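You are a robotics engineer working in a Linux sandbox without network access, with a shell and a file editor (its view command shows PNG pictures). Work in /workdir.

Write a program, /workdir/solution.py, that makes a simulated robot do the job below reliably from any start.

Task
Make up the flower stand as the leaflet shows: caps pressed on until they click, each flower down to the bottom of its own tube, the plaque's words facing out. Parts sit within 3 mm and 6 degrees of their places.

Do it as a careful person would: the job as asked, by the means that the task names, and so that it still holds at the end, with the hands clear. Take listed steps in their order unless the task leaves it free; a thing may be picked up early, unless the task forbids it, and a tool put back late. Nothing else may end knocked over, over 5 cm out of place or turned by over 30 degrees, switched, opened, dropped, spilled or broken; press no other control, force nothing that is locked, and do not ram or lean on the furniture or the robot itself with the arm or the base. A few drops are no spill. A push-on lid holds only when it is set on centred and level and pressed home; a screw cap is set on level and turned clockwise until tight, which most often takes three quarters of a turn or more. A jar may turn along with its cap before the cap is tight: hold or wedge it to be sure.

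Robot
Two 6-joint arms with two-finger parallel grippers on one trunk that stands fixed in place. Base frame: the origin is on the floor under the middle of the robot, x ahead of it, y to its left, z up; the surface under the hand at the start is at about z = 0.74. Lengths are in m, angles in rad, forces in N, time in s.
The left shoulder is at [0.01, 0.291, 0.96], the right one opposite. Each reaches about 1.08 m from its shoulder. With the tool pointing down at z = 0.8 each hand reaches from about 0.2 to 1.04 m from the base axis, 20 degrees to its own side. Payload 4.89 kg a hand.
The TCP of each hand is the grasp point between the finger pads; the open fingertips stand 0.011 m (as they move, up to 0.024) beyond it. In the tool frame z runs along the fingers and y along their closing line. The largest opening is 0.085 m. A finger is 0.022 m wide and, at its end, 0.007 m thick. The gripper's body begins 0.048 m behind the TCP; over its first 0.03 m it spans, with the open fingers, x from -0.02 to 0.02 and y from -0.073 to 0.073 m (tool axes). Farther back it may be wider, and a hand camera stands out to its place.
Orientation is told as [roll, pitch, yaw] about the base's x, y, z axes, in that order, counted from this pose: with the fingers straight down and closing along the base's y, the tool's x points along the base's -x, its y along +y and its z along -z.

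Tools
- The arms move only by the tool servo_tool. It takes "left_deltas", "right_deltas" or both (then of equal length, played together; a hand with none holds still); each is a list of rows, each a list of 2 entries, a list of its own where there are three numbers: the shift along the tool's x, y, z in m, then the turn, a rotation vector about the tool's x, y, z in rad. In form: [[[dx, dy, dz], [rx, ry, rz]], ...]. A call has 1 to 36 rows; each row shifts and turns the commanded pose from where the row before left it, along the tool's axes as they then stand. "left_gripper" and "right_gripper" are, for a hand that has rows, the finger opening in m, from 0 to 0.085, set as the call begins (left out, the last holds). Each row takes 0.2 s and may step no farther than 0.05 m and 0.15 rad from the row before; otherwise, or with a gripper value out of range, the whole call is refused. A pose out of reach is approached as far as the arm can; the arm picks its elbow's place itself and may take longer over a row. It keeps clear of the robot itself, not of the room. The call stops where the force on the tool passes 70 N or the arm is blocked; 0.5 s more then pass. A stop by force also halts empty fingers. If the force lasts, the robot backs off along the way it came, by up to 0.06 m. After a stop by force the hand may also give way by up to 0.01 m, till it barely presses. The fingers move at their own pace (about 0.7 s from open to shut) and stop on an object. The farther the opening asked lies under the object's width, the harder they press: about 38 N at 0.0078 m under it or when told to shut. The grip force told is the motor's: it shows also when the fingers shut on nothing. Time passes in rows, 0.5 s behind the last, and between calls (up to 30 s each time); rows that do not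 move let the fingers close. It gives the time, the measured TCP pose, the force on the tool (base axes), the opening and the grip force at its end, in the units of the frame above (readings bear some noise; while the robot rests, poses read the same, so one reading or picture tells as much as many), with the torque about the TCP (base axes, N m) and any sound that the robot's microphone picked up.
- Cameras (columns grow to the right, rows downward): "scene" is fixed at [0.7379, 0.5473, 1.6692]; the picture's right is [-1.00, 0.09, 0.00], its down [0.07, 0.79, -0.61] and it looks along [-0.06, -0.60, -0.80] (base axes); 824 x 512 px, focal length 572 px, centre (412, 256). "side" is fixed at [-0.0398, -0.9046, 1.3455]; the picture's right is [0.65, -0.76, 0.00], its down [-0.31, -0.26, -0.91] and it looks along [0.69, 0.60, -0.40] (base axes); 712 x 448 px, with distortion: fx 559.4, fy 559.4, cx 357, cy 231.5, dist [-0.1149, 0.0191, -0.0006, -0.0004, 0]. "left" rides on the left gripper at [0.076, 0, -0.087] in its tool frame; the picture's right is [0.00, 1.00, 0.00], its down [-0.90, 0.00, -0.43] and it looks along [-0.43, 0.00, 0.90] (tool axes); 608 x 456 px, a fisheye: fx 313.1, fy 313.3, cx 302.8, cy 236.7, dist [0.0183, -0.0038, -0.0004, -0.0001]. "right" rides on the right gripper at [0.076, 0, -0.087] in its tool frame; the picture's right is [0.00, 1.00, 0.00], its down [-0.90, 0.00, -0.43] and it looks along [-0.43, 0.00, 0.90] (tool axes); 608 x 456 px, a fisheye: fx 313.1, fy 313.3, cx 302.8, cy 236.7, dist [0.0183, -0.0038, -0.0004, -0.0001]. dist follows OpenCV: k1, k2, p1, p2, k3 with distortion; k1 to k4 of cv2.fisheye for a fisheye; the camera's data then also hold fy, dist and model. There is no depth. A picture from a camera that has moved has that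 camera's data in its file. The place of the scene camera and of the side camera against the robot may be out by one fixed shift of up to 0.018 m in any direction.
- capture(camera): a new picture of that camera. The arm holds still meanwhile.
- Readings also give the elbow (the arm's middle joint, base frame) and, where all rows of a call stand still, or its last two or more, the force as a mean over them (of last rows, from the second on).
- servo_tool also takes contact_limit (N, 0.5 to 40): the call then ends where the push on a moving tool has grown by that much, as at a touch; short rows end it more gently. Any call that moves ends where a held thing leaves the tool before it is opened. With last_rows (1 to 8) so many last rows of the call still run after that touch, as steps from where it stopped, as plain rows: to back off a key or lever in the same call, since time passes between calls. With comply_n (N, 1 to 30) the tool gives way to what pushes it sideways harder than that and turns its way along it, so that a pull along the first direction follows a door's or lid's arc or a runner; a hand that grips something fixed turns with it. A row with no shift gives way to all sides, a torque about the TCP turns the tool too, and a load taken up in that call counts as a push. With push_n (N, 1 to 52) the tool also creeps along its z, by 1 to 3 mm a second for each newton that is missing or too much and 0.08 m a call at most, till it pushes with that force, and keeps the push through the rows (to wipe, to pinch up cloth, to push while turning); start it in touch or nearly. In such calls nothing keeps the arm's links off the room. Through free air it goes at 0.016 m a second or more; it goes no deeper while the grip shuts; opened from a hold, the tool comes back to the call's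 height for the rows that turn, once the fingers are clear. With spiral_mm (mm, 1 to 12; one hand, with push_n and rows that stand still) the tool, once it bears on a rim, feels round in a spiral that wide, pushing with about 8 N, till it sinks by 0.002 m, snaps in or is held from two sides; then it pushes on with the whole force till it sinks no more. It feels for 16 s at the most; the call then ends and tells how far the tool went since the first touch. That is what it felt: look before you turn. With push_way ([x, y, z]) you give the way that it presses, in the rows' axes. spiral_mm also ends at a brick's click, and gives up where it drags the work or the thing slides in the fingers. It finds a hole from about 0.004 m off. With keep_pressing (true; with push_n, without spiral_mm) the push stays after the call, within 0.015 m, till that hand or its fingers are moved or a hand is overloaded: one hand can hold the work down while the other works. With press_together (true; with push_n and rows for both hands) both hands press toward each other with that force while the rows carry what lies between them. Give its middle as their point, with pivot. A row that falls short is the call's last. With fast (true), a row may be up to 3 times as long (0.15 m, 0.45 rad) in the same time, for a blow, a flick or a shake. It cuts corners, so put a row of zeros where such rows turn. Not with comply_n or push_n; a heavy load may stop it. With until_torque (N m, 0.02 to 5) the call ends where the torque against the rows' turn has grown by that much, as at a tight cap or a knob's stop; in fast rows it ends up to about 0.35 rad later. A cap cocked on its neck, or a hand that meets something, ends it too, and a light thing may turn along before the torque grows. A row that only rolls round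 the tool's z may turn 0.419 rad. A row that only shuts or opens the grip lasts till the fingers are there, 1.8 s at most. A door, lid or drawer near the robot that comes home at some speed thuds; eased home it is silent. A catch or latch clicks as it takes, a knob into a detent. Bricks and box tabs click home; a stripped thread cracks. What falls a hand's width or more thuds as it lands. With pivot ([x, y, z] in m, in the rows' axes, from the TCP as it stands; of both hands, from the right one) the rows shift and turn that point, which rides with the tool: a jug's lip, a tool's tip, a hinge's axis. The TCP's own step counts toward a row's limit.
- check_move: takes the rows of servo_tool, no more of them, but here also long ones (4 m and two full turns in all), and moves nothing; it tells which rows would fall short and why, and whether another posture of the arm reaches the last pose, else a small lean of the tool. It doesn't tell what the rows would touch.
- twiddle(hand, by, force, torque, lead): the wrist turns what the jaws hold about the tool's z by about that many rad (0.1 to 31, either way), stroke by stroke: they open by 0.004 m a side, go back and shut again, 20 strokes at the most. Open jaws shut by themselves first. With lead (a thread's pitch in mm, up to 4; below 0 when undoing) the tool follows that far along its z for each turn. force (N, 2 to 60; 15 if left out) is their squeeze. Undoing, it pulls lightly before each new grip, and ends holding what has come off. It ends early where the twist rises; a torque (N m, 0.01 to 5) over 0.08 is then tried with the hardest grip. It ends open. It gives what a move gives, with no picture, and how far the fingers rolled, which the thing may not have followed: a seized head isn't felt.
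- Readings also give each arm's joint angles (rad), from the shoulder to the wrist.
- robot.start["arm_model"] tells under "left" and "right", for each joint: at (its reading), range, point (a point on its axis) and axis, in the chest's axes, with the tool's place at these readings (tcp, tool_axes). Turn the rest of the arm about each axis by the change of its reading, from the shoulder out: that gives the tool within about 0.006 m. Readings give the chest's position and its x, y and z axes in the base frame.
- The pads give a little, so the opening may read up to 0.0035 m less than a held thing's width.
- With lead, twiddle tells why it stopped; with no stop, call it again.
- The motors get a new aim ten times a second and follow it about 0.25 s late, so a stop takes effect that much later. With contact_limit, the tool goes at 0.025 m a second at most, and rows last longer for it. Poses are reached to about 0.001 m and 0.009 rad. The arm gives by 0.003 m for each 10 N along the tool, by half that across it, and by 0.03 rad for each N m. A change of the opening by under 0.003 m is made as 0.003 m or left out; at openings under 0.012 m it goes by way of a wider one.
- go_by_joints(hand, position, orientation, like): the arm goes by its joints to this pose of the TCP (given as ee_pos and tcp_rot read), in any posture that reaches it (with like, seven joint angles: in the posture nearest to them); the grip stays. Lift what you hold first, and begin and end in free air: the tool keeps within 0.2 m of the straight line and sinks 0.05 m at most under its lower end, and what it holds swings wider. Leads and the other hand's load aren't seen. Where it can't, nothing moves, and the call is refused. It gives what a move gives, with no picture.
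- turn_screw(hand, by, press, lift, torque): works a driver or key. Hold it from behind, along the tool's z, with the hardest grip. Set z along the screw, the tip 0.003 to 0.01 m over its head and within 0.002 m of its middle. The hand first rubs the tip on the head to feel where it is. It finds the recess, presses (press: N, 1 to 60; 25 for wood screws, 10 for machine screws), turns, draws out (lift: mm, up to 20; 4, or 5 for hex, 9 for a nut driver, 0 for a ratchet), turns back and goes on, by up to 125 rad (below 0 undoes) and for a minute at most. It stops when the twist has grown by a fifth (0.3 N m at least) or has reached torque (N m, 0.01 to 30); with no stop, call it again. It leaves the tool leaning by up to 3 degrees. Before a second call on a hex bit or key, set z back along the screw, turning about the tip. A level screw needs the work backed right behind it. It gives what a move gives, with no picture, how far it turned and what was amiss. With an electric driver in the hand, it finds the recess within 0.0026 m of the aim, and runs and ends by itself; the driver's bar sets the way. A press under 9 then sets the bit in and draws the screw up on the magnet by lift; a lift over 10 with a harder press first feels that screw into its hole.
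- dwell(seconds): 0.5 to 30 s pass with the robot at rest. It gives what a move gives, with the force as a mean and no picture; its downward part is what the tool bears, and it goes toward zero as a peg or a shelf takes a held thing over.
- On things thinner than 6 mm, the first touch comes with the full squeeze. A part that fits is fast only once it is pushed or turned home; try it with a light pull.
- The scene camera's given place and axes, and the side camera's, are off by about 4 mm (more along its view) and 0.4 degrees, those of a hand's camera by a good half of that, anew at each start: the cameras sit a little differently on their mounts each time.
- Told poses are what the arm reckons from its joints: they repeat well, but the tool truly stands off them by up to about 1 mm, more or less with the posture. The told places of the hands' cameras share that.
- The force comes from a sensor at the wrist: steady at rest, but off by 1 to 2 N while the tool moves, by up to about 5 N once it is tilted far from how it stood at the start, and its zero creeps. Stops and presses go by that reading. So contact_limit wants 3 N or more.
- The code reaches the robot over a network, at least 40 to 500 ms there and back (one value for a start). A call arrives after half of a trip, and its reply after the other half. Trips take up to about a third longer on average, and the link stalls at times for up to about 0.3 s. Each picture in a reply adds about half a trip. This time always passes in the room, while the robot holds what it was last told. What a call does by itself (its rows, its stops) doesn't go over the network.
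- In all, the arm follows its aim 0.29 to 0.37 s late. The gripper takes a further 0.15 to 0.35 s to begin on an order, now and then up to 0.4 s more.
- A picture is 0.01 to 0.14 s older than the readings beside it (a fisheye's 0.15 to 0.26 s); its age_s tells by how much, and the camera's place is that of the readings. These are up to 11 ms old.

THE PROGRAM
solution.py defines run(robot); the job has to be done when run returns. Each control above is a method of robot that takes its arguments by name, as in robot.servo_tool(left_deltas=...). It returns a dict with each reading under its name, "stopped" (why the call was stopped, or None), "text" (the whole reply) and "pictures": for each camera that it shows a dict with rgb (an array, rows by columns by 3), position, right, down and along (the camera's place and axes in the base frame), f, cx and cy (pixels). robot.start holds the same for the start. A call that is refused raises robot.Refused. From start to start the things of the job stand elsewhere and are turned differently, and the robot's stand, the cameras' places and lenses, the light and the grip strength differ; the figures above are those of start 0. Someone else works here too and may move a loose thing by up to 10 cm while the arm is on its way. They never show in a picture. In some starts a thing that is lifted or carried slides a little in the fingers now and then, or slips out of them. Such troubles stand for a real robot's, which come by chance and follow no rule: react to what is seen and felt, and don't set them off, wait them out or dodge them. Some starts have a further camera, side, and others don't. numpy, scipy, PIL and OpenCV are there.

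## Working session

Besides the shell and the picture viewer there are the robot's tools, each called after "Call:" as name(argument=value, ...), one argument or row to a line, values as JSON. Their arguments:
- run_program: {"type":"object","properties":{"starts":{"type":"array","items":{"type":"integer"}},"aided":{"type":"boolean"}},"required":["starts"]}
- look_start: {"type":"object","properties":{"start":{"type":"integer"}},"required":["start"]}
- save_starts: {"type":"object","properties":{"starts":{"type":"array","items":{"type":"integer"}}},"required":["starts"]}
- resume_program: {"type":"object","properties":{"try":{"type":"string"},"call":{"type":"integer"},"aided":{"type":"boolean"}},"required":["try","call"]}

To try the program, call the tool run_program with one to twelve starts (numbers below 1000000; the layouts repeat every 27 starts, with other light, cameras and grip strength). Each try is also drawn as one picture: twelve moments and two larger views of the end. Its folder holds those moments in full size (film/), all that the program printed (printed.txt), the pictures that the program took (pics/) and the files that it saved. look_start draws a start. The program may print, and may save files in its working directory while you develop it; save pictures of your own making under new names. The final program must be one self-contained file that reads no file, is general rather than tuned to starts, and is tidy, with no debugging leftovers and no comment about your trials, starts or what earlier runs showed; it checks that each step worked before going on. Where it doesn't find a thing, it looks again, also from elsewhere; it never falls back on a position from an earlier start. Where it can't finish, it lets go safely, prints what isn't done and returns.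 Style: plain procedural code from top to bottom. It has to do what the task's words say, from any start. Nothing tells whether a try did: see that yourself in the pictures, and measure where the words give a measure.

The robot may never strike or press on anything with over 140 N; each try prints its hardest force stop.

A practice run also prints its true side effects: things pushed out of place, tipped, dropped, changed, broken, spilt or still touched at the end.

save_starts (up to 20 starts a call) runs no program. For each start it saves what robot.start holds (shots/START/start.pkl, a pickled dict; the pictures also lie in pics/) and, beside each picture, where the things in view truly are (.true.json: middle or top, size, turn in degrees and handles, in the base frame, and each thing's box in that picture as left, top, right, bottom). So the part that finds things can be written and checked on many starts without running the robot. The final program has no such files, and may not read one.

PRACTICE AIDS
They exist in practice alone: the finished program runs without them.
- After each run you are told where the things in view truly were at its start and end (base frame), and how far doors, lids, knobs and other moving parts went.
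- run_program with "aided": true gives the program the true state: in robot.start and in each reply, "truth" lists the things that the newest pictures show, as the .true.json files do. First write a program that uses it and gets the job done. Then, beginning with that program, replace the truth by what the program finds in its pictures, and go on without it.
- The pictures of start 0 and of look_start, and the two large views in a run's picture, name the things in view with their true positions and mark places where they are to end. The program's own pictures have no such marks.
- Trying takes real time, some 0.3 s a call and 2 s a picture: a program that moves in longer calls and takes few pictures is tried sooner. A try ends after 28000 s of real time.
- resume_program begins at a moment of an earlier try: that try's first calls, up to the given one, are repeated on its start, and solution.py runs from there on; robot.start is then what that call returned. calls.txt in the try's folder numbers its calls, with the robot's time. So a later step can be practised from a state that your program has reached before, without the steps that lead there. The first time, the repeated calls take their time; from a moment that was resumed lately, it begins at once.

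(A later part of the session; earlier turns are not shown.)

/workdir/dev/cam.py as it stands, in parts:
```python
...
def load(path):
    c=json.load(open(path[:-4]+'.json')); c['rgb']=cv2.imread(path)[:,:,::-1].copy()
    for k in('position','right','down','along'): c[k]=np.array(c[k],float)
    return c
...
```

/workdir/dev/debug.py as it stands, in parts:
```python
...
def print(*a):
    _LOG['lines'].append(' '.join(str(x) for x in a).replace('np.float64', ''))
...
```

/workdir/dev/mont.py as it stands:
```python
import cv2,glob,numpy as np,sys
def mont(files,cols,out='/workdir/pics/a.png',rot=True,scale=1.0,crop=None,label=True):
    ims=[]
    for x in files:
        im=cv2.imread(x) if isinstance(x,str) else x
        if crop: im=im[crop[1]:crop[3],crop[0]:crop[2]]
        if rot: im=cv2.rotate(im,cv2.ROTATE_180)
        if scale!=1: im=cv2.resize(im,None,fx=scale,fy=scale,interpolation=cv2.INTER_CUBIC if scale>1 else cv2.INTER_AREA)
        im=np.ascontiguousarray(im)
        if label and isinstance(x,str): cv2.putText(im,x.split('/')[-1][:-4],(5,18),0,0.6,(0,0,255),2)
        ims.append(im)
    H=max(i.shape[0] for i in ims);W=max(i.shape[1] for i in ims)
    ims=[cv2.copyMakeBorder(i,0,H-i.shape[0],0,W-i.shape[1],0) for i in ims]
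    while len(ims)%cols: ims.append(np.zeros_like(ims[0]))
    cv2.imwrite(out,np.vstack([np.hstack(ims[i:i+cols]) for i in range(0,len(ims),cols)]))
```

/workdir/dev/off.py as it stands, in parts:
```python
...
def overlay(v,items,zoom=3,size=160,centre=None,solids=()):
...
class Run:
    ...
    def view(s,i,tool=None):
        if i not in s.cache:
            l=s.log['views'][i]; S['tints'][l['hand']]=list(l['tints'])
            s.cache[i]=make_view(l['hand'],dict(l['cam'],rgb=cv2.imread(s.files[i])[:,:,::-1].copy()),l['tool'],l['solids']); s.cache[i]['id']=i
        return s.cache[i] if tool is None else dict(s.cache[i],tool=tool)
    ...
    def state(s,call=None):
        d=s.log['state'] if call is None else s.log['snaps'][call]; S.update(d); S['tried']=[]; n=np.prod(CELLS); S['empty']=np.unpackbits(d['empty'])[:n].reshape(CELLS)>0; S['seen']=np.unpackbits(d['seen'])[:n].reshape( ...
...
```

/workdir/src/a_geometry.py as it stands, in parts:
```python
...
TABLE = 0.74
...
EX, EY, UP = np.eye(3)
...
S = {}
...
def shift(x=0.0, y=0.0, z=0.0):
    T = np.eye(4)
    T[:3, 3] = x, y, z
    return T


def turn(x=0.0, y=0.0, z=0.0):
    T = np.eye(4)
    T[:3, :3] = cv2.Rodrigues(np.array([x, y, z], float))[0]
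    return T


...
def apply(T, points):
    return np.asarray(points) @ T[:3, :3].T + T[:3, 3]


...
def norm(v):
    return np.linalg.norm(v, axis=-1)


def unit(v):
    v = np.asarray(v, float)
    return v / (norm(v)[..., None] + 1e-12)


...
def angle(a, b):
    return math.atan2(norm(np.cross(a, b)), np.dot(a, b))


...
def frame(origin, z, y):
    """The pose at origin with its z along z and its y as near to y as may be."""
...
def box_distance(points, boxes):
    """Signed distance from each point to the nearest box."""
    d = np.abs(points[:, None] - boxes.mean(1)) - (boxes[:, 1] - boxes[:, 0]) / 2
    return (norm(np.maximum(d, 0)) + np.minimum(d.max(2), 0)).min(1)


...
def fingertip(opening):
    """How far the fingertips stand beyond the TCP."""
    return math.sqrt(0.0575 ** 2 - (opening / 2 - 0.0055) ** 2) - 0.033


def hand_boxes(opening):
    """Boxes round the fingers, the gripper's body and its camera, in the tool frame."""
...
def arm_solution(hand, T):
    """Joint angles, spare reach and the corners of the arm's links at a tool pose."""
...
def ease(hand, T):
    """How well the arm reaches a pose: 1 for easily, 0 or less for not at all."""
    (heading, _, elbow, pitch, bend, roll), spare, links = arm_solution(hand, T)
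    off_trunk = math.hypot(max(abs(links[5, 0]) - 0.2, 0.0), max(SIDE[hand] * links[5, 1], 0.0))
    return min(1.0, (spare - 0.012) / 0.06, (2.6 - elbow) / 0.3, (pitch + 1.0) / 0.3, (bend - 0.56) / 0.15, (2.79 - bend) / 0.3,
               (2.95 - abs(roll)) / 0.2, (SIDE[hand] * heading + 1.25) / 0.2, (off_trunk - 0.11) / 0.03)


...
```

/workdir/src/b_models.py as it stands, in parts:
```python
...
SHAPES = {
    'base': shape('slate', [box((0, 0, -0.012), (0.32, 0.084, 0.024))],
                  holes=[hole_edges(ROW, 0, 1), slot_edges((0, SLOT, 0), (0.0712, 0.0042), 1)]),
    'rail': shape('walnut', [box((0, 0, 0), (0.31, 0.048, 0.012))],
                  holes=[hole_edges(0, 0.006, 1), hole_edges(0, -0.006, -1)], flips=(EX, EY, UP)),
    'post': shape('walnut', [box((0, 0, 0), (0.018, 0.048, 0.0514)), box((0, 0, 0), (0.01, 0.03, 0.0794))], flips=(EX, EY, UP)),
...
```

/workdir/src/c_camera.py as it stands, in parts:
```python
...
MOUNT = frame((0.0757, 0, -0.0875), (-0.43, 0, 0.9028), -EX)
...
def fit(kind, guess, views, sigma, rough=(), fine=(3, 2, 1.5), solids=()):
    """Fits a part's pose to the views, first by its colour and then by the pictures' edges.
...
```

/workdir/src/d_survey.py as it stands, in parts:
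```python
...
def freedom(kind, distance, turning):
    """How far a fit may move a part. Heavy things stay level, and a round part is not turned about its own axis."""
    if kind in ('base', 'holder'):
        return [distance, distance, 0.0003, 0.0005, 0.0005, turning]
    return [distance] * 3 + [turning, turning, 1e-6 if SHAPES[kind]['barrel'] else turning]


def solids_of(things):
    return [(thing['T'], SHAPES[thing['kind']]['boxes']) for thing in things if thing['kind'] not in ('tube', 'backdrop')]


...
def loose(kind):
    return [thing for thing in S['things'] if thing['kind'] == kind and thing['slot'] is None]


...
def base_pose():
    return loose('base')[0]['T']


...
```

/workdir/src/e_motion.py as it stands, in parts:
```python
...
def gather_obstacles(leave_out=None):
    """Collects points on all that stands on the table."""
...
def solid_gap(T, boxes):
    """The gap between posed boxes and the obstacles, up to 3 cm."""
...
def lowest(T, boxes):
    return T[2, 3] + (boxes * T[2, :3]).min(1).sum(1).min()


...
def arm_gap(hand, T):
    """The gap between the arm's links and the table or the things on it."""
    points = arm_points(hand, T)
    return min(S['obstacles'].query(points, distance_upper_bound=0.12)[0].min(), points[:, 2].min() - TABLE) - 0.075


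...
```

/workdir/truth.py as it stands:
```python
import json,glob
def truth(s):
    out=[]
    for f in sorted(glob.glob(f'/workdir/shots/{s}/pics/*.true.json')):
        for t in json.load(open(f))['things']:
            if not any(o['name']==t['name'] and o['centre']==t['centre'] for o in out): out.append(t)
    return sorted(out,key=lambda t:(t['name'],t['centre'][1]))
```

View /workdir/pics/a.png

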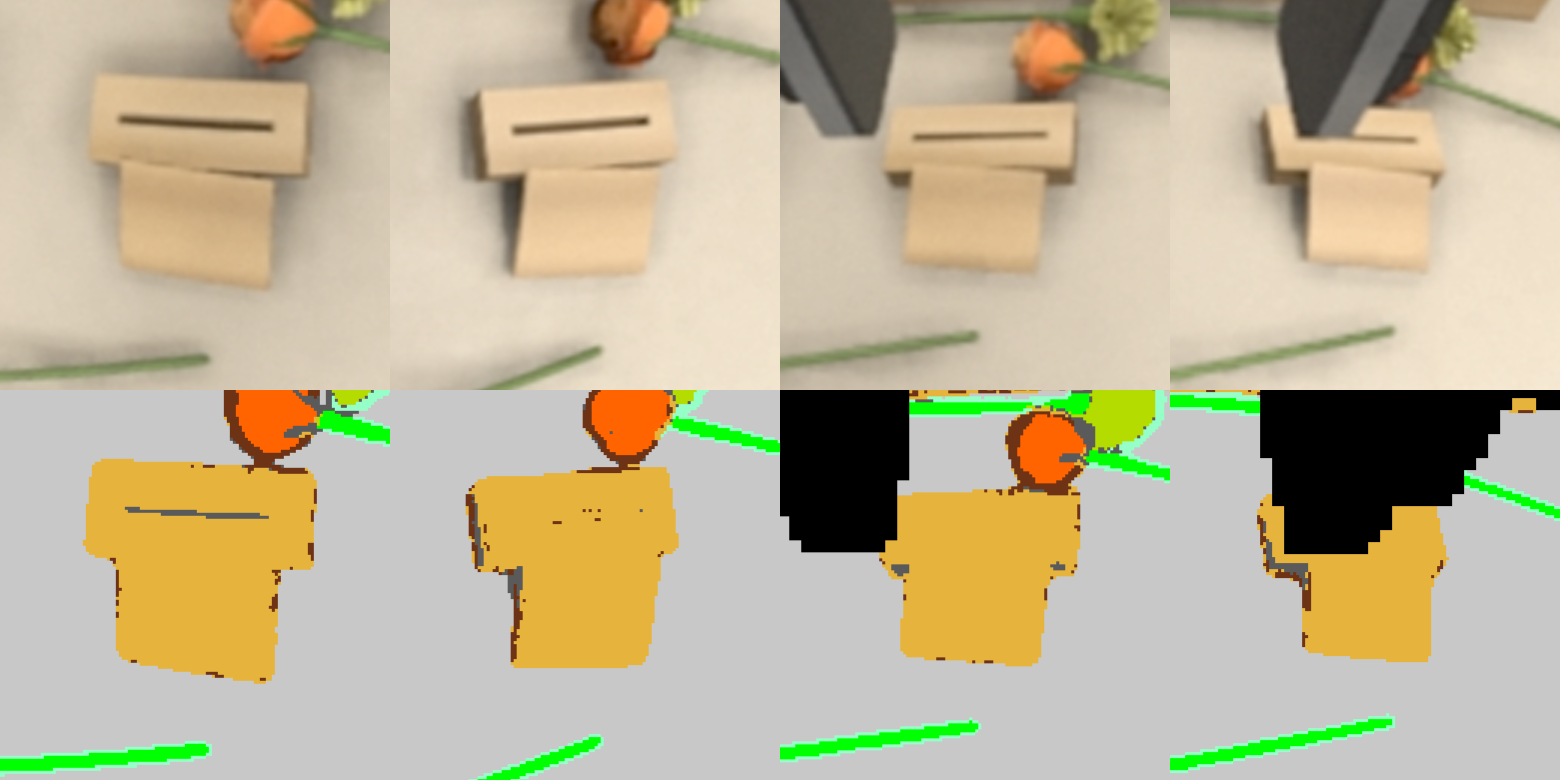

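```bash
cd /workdir; cat > /tmp/a.py <<'EOF'
import glob,pickle
n=0
for run in sorted(glob.glob('/workdir/runs/0[234]*_start*')):
    try: L=pickle.load(open(run+'/log.pkl','rb'))
    except Exception: continue
    if not isinstance(L,dict) or 'moves' not in L: continue
    n+=1
    for k,m in enumerate(L['moves']):
        s=m['r']['stopped'] or ''
        if 'left the tool' in s:
            h='left' if 'left hand' in s else 'right'
            fill=[l for l in L['lines'][:m['line']] if l.startswith('FILL')]
            prev=L['moves'][k-1]
            print(run[-11:],fill[-1].split()[2] if fill else '',s[11:18],m['rows'][h],m['opts'],'dz %.0f'%(1e3*(m['r'][h+'_ee_pos'][2]-prev['r'][h+'_ee_pos'][2])),'w',m['r'][h+'_gripper_width'],'|',L['lines'][m['line']-1][:30], '|', m['r']['text'].partition('heard')[2][:20].strip())
print(n)
EOF
python /tmp/a.py
```

```text
/037_start0 post row 8 ( 10 {'contact_limit': 10} dz 36 w 0.0037 |   grip 4.3 6.0 | 
037_start16 rose row 10  10 {'contact_limit': 10} dz 51 w 0.0041 |   grip 4.9 4.0 | 
041_start28 plaque row 10  10 {'contact_limit': 10} dz 45 w 0.0 |   grip 2.9 31.0 | 
041_start37 rail row 10  10 {'contact_limit': 10} dz 45 w 0.0371 |   grip 47.9 39.5 | 
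041_start37 gerbera row 10  10 {'contact_limit': 10} dz 46 w 0.004 |   grip 4.3 5.5 | 
042_start66 rail row 5 ( 7 {} dz 61 w 0.0088 |   put 0 0 | 
043_start36 plaque row 10  10 {'contact_limit': 10} dz 50 w 0.0 |   grip 2.8 34.0 | 
043_start53 daisy row 6 ( 10 {'contact_limit': 10} dz 27 w 0.0041 |   grip 4.8 5.9 | 
043_start75 gerbera row 3 ( 32 {} dz 74 w 0.004 |   put 60 29 | 
49
```

```bash
cd /workdir; cat > /tmp/a.py <<'EOF'
exec(open('/workdir/dev/off.py').read())
ims=[]
for run,P in (('043_start38',(1.08,-0.13,0.77)),('041_start41',(1.07,-0.24,0.80))):
    R=Run(run); R.state(); P=np.array(P)
    for t in S['things']:
        if t['kind'] in('carnation','leaflet','backdrop'): print(t['kind'],t['T'][:3,3].round(3),t['T'][:3,2].round(3), apply(t['T'],(0,0,0.2)).round(3))
    lv=R.log['views']; eyes=[(v['tool']@MOUNT) for v in lv]
    c=[(norm(E[:3,3]-P)+0.4*(E[1,3]>P[1]-0.08)+angle(P-E[:3,3],E[:3,2])*0.2,i) for i,E in enumerate(eyes)]
    got=[]
    for _,i in sorted(c):
        if all(norm(eyes[i][:3,3]-eyes[j][:3,3])>0.05 for j in got): got.append(i)
        if len(got)==3: break
    for i in got:
        print(i,eyes[i][:3,3]); ims.append(overlay(R.view(i),[(t['kind'],t['T']) for t in S['things'] if t['kind'] in('carnation',)]or[('base',base_pose())],2,280,P))
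mont(ims,3)
for s in (11,14):
    print([t for t in truth(s) if 'carn' in t['name']])
EOF
python /tmp/a.py
```

```text
leaflet [1.04 0.1  0.88] [ 0.5  -0.01  0.87] [1.14 0.1  1.05]
backdrop [0.96 0.1  0.75] [0. 0. 1.] [0.96 0.1  0.95]
carnation [ 1.18 -0.02  0.74] [-0.73 -0.64  0.26] [ 1.03 -0.15  0.79]
170 [ 1.05 -0.42  0.94]
184 [ 0.81 -0.29  0.93]
187 [ 0.82 -0.35  0.83]
leaflet [ 1.   -0.06  0.88] [ 0.5  -0.01  0.87] [ 1.1  -0.06  1.05]
backdrop [ 0.93 -0.06  0.75] [0. 0. 1.] [ 0.93 -0.06  0.95]
carnation [ 1.15 -0.21  0.92] [-0.61 -0.13 -0.78] [ 1.02 -0.24  0.76]
23 [ 0.97 -0.35  0.98]
324 [ 0.99 -0.45  0.92]
327 [ 0.74 -0.37  0.88]
[{'name': 'short carnation', 'centre': [1.106, -0.082, 0.755], 'size': [0.051, 0.051, 0.219], 'yaw': 139.0, 'tilt': 84, 'foot_top_z': [0.708, 0.801]}]
[{'name': 'short carnation', 'centre': [1.08, -0.227, 0.834], 'size': [0.051, 0.051, 0.219], 'yaw': -53.0, 'tilt': 142, 'foot_top_z': [0.726, 0.941]}]
```

View /workdir/pics/a.png

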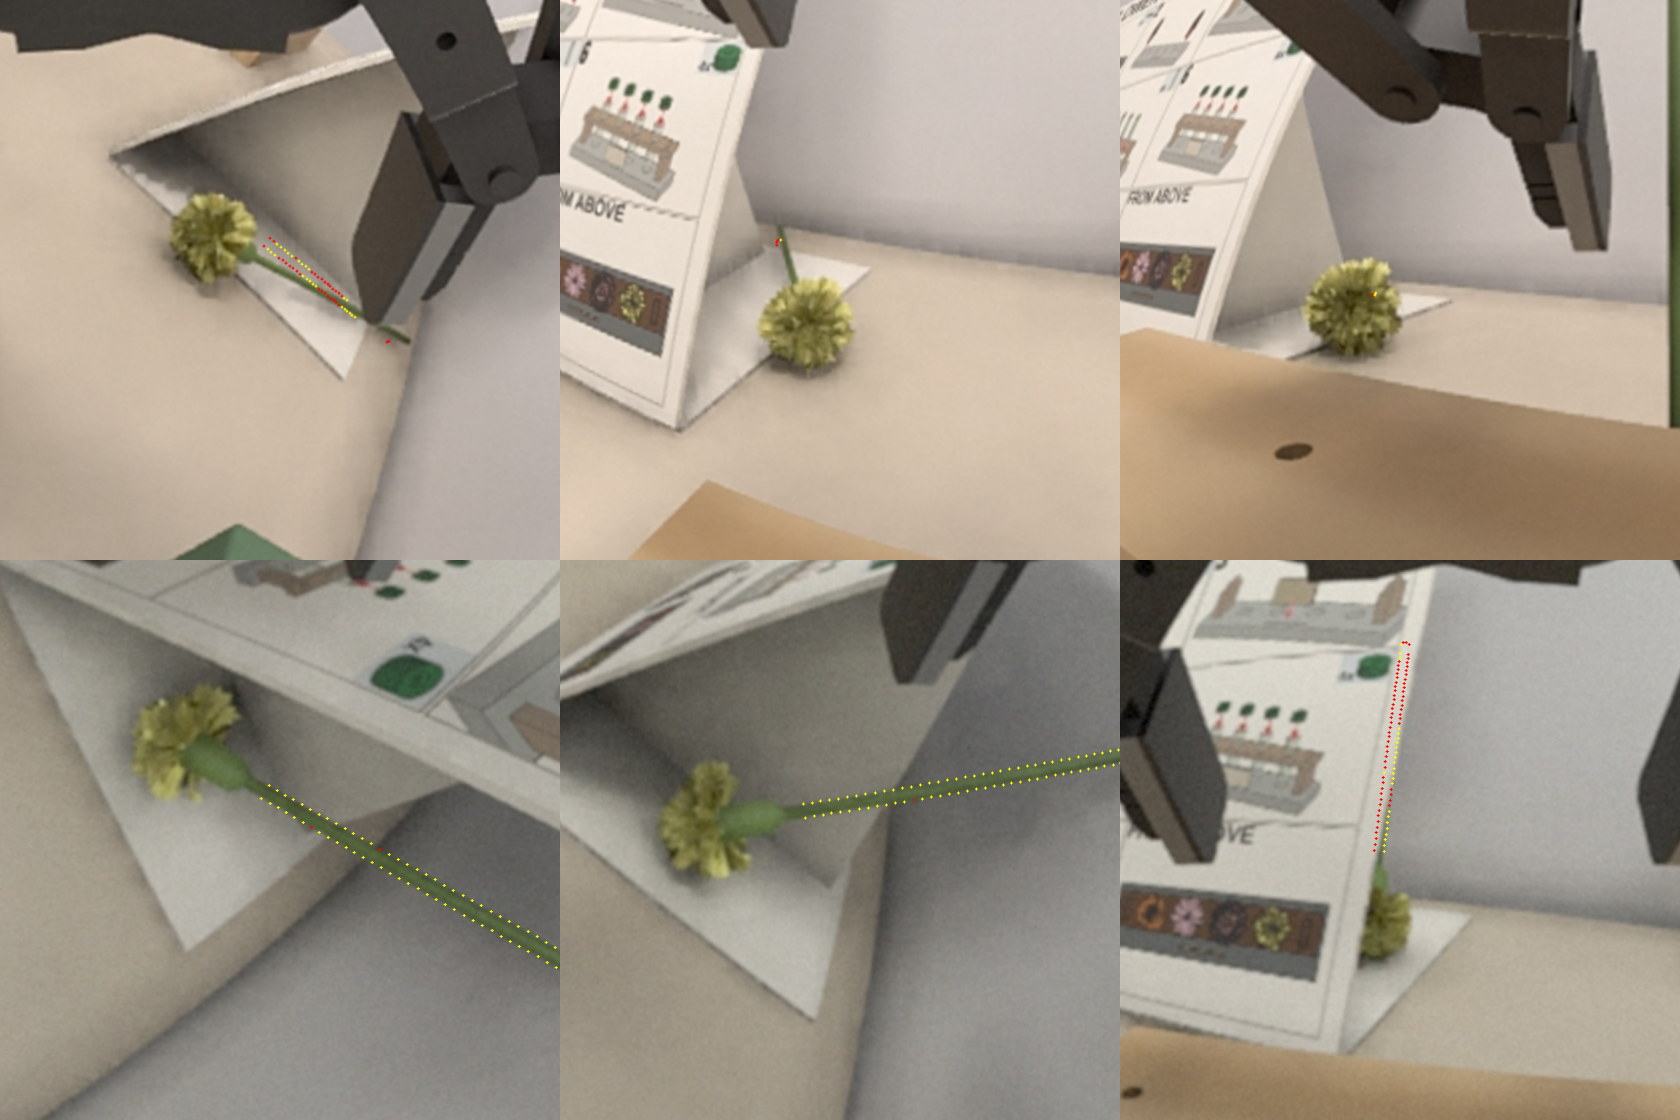

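```bash
cd /workdir; cat > /tmp/a.py <<'EOF'
exec(open('/workdir/dev/off.py').read())
run=sys.argv[1]
R=Run(run); R.state()
th=loose('carnation')[0]
lv=R.log['views']; P=apply(th['T'],(0,0,0.15))
V=[R.view(i) for i in ((170,184,187,171,185,186) if '38' in run else (23,324,327))]
if '38' in run:
    T=frame((1.19,-0.008,0.745),(-0.755,-0.656,0.1),EY)
    T,s=fit('carnation',T,V,freedom('carnation',0.004,0.03),(10,5),(4,2.5,1.5),solids_of(loose('leaflet'))); print(s,T[:3,3],T[:3,2]); th['T']=T
pickle.dump(th['T'],open('/tmp/carn_%s.pkl'%run,'wb'))
gather_obstacles(th)
F=th['T']; skin=apply(F,SHAPES['carnation']['skin']); head=skin[SHAPES['carnation']['skin'][:,2]>0.165]
def pose(p):
    z=np.array([np.cos(p[1])*np.cos(p[2]),np.sin(p[1])*np.cos(p[2]),-np.sin(p[2])])
    y=unit(np.cross(z,F[:3,2]))*p[4]
    return frame(apply(F,(0,0,np.clip(p[0],0.006,0.155))),z,y)@turn(z=np.clip(p[3],-TW,TW))@shift(z=0.005-fingertip(0.005))
def parts(p):
    T=pose(p); B=hand_boxes(0.016)
    return [solid_gap(T,B),lowest(T,B)-TABLE,arm_solution('right',T)[1],arm_gap('right',T)+0.015,box_distance(apply(inv(T),head),B).min()+0.003,(arm_solution('right',T)[0][4]-0.5)*0.1,(2.85-arm_solution('right',T)[0][4])*0.1]
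dice=np.random.default_rng(0)
for TW in (0.0,0.35):
  for side in (1,-1):
    C=[np.array([dice.uniform(0,0.16),dice.uniform(0,1.3),dice.uniform(-0.1,1.1),dice.uniform(-TW,TW),side]) for _ in range(500)]
    C=sorted(((min(parts(p)),i,p) for i,p in enumerate(C)),reverse=True)[:3]
    for m,_,p in C:
        for k in range(250):
            q=p+dice.normal(size=5)*[0.008,0.05,0.05,0.05,0]*(1 if k<120 else 0.3); mq=min(parts(q))
            if mq>m: m,p=mq,q
        print(run,TW,side,'s %.3f head %.0f pitch %.0f tw %.0f'%(p[0],*np.degrees([p[1],p[2],np.clip(p[3],-TW,TW)])),(np.array(parts(p))*1e3).round(1),round(ease('right',pose(p)),2))
EOF
python /tmp/a.py 043_start38 > /tmp/o0 2>&1 & python /tmp/a.py 041_start41 > /tmp/o1 2>&1; wait; cat /tmp/o0 /tmp/o1
```

```text
0.8764367816091954 [ 1.19 -0.01  0.74] [-0.78 -0.62  0.11]
043_start38 0.0 1 s 0.163 head 57 pitch 39 tw 0 [ -4.8  -4.8  -4.9   9.5  -4.8 178.5  56.5] -0.28
043_start38 0.0 1 s 0.160 head 44 pitch 40 tw 0 [ -7.2  -7.   14.9   2.   -7.1 160.3  74.7] 0.05
043_start38 0.0 1 s 0.211 head 51 pitch 40 tw -0 [ -5.7  -5.4   4.1   9.5  -5.4 169.9  65.1] -0.13
043_start38 0.0 -1 s 0.177 head 57 pitch 39 tw 0 [ -5.    2.3  -4.7   9.7  -4.8 178.3  56.7] -0.28
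043_start38 0.0 -1 s 0.183 head 57 pitch 39 tw -0 [ -5.    2.3  -4.5   9.4  -4.9 178.2  56.8] -0.28
043_start38 0.0 -1 s 0.159 head 57 pitch 39 tw -0 [ -4.8   2.3  -4.6   8.8  -5.  178.6  56.4] -0.28
043_start38 0.35 1 s 0.196 head 57 pitch 39 tw 0 [ -5.1  -4.2  -4.7  10.6  -4.7 178.   57. ] -0.28
043_start38 0.35 1 s 0.162 head 55 pitch 43 tw -8 [ -4.7   1.5  -4.   27.2  -4.8 169.8  65.2] -0.27
043_start38 0.35 1 s 0.181 head 46 pitch 43 tw -9 [ -6.    2.    8.5  19.2  -6.  160.3  74.7] -0.06
043_start38 0.35 -1 s 0.159 head 33 pitch 42 tw -20 [ -7.5   2.9  23.4   6.3  -7.4 142.7  92.3] 0.19
043_start38 0.35 -1 s 0.160 head 57 pitch 39 tw -0 [ -4.9   2.3  -5.    9.9  -4.7 178.4  56.6] -0.28
043_start38 0.35 -1 s 0.187 head 55 pitch 43 tw -9 [ -4.4   4.9  -4.8  27.6  -4.8 170.4  64.6] -0.28
041_start41 0.0 1 s 0.150 head 72 pitch 21 tw -0 [ -4.9  -3.7  -4.1  -4.7   9.1 224.9  10.1] -0.27
041_start41 0.0 1 s 0.134 head 42 pitch 27 tw -0 [-14.6  16.   48.7  -4.7  24.6 181.   54. ] 0.61
041_start41 0.0 1 s 0.117 head 44 pitch 23 tw -0 [-14.3  19.8  32.2 -13.8  41.  187.8  47.2] 0.34
041_start41 0.0 -1 s 0.171 head 71 pitch 21 tw -0 [ -3.6  30.2   1.   -3.6   5.3 225.5   9.5] -0.18
041_start41 0.0 -1 s 0.158 head 71 pitch 21 tw -0 [ -3.6  30.2   0.9  -3.4   5.3 225.5   9.5] -0.19
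041_start41 0.0 -1 s 0.157 head 71 pitch 20 tw -0 [ -3.6  29.6  -0.5  -3.6   5.3 226.4   8.6] -0.21
041_start41 0.35 1 s 0.149 head 71 pitch 20 tw 4 [ -4.5  -2.9  -3.6  -4.4  10.  226.9   8.1] -0.26
041_start41 0.35 1 s 0.152 head 72 pitch 24 tw -13 [ -3.9  -4.   -3.7  -0.1   5.6 220.4  14.6] -0.26
041_start41 0.35 1 s 0.158 head 72 pitch 26 tw -20 [ -2.4  -2.3  -1.7   5.    1.3 216.7  18.3] -0.23
041_start41 0.35 -1 s 0.173 head 72 pitch 23 tw -20 [ -1.5  41.2  -0.4  -1.5   1.4 223.   12. ] -0.21
041_start41 0.35 -1 s 0.158 head 71 pitch 21 tw -11 [ -3.   36.9   0.1  -2.5   2.9 225.7   9.3] -0.2
041_start41 0.35 -1 s 0.166 head 71 pitch 20 tw 20 [ -4.3  16.8  -1.   -4.4   1.4 226.8   8.2] -0.22
```

```bash
cd /workdir; wc -l src/*.py; cat dev/build.sh
```

```text
  190 src/a_geometry.py
  100 src/b_models.py
  232 src/c_camera.py
  206 src/d_survey.py
  344 src/e_motion.py
  187 src/f_stock.py
  164 src/g_plan.py
  629 src/h_handle.py
 2052 total
# sh dev/build.sh [final | RUN CALL]
cd /workdir; cat src/*.py > solution.py
[ "$1" = final ] || cat dev/debug.py >> solution.py
[ -n "$2" ] && echo "_RESUME = ('$1', $2)" >> solution.py
python -m pyflakes solution.py 2>/dev/null; python -c "import solution" ; rm -rf __pycache__
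```

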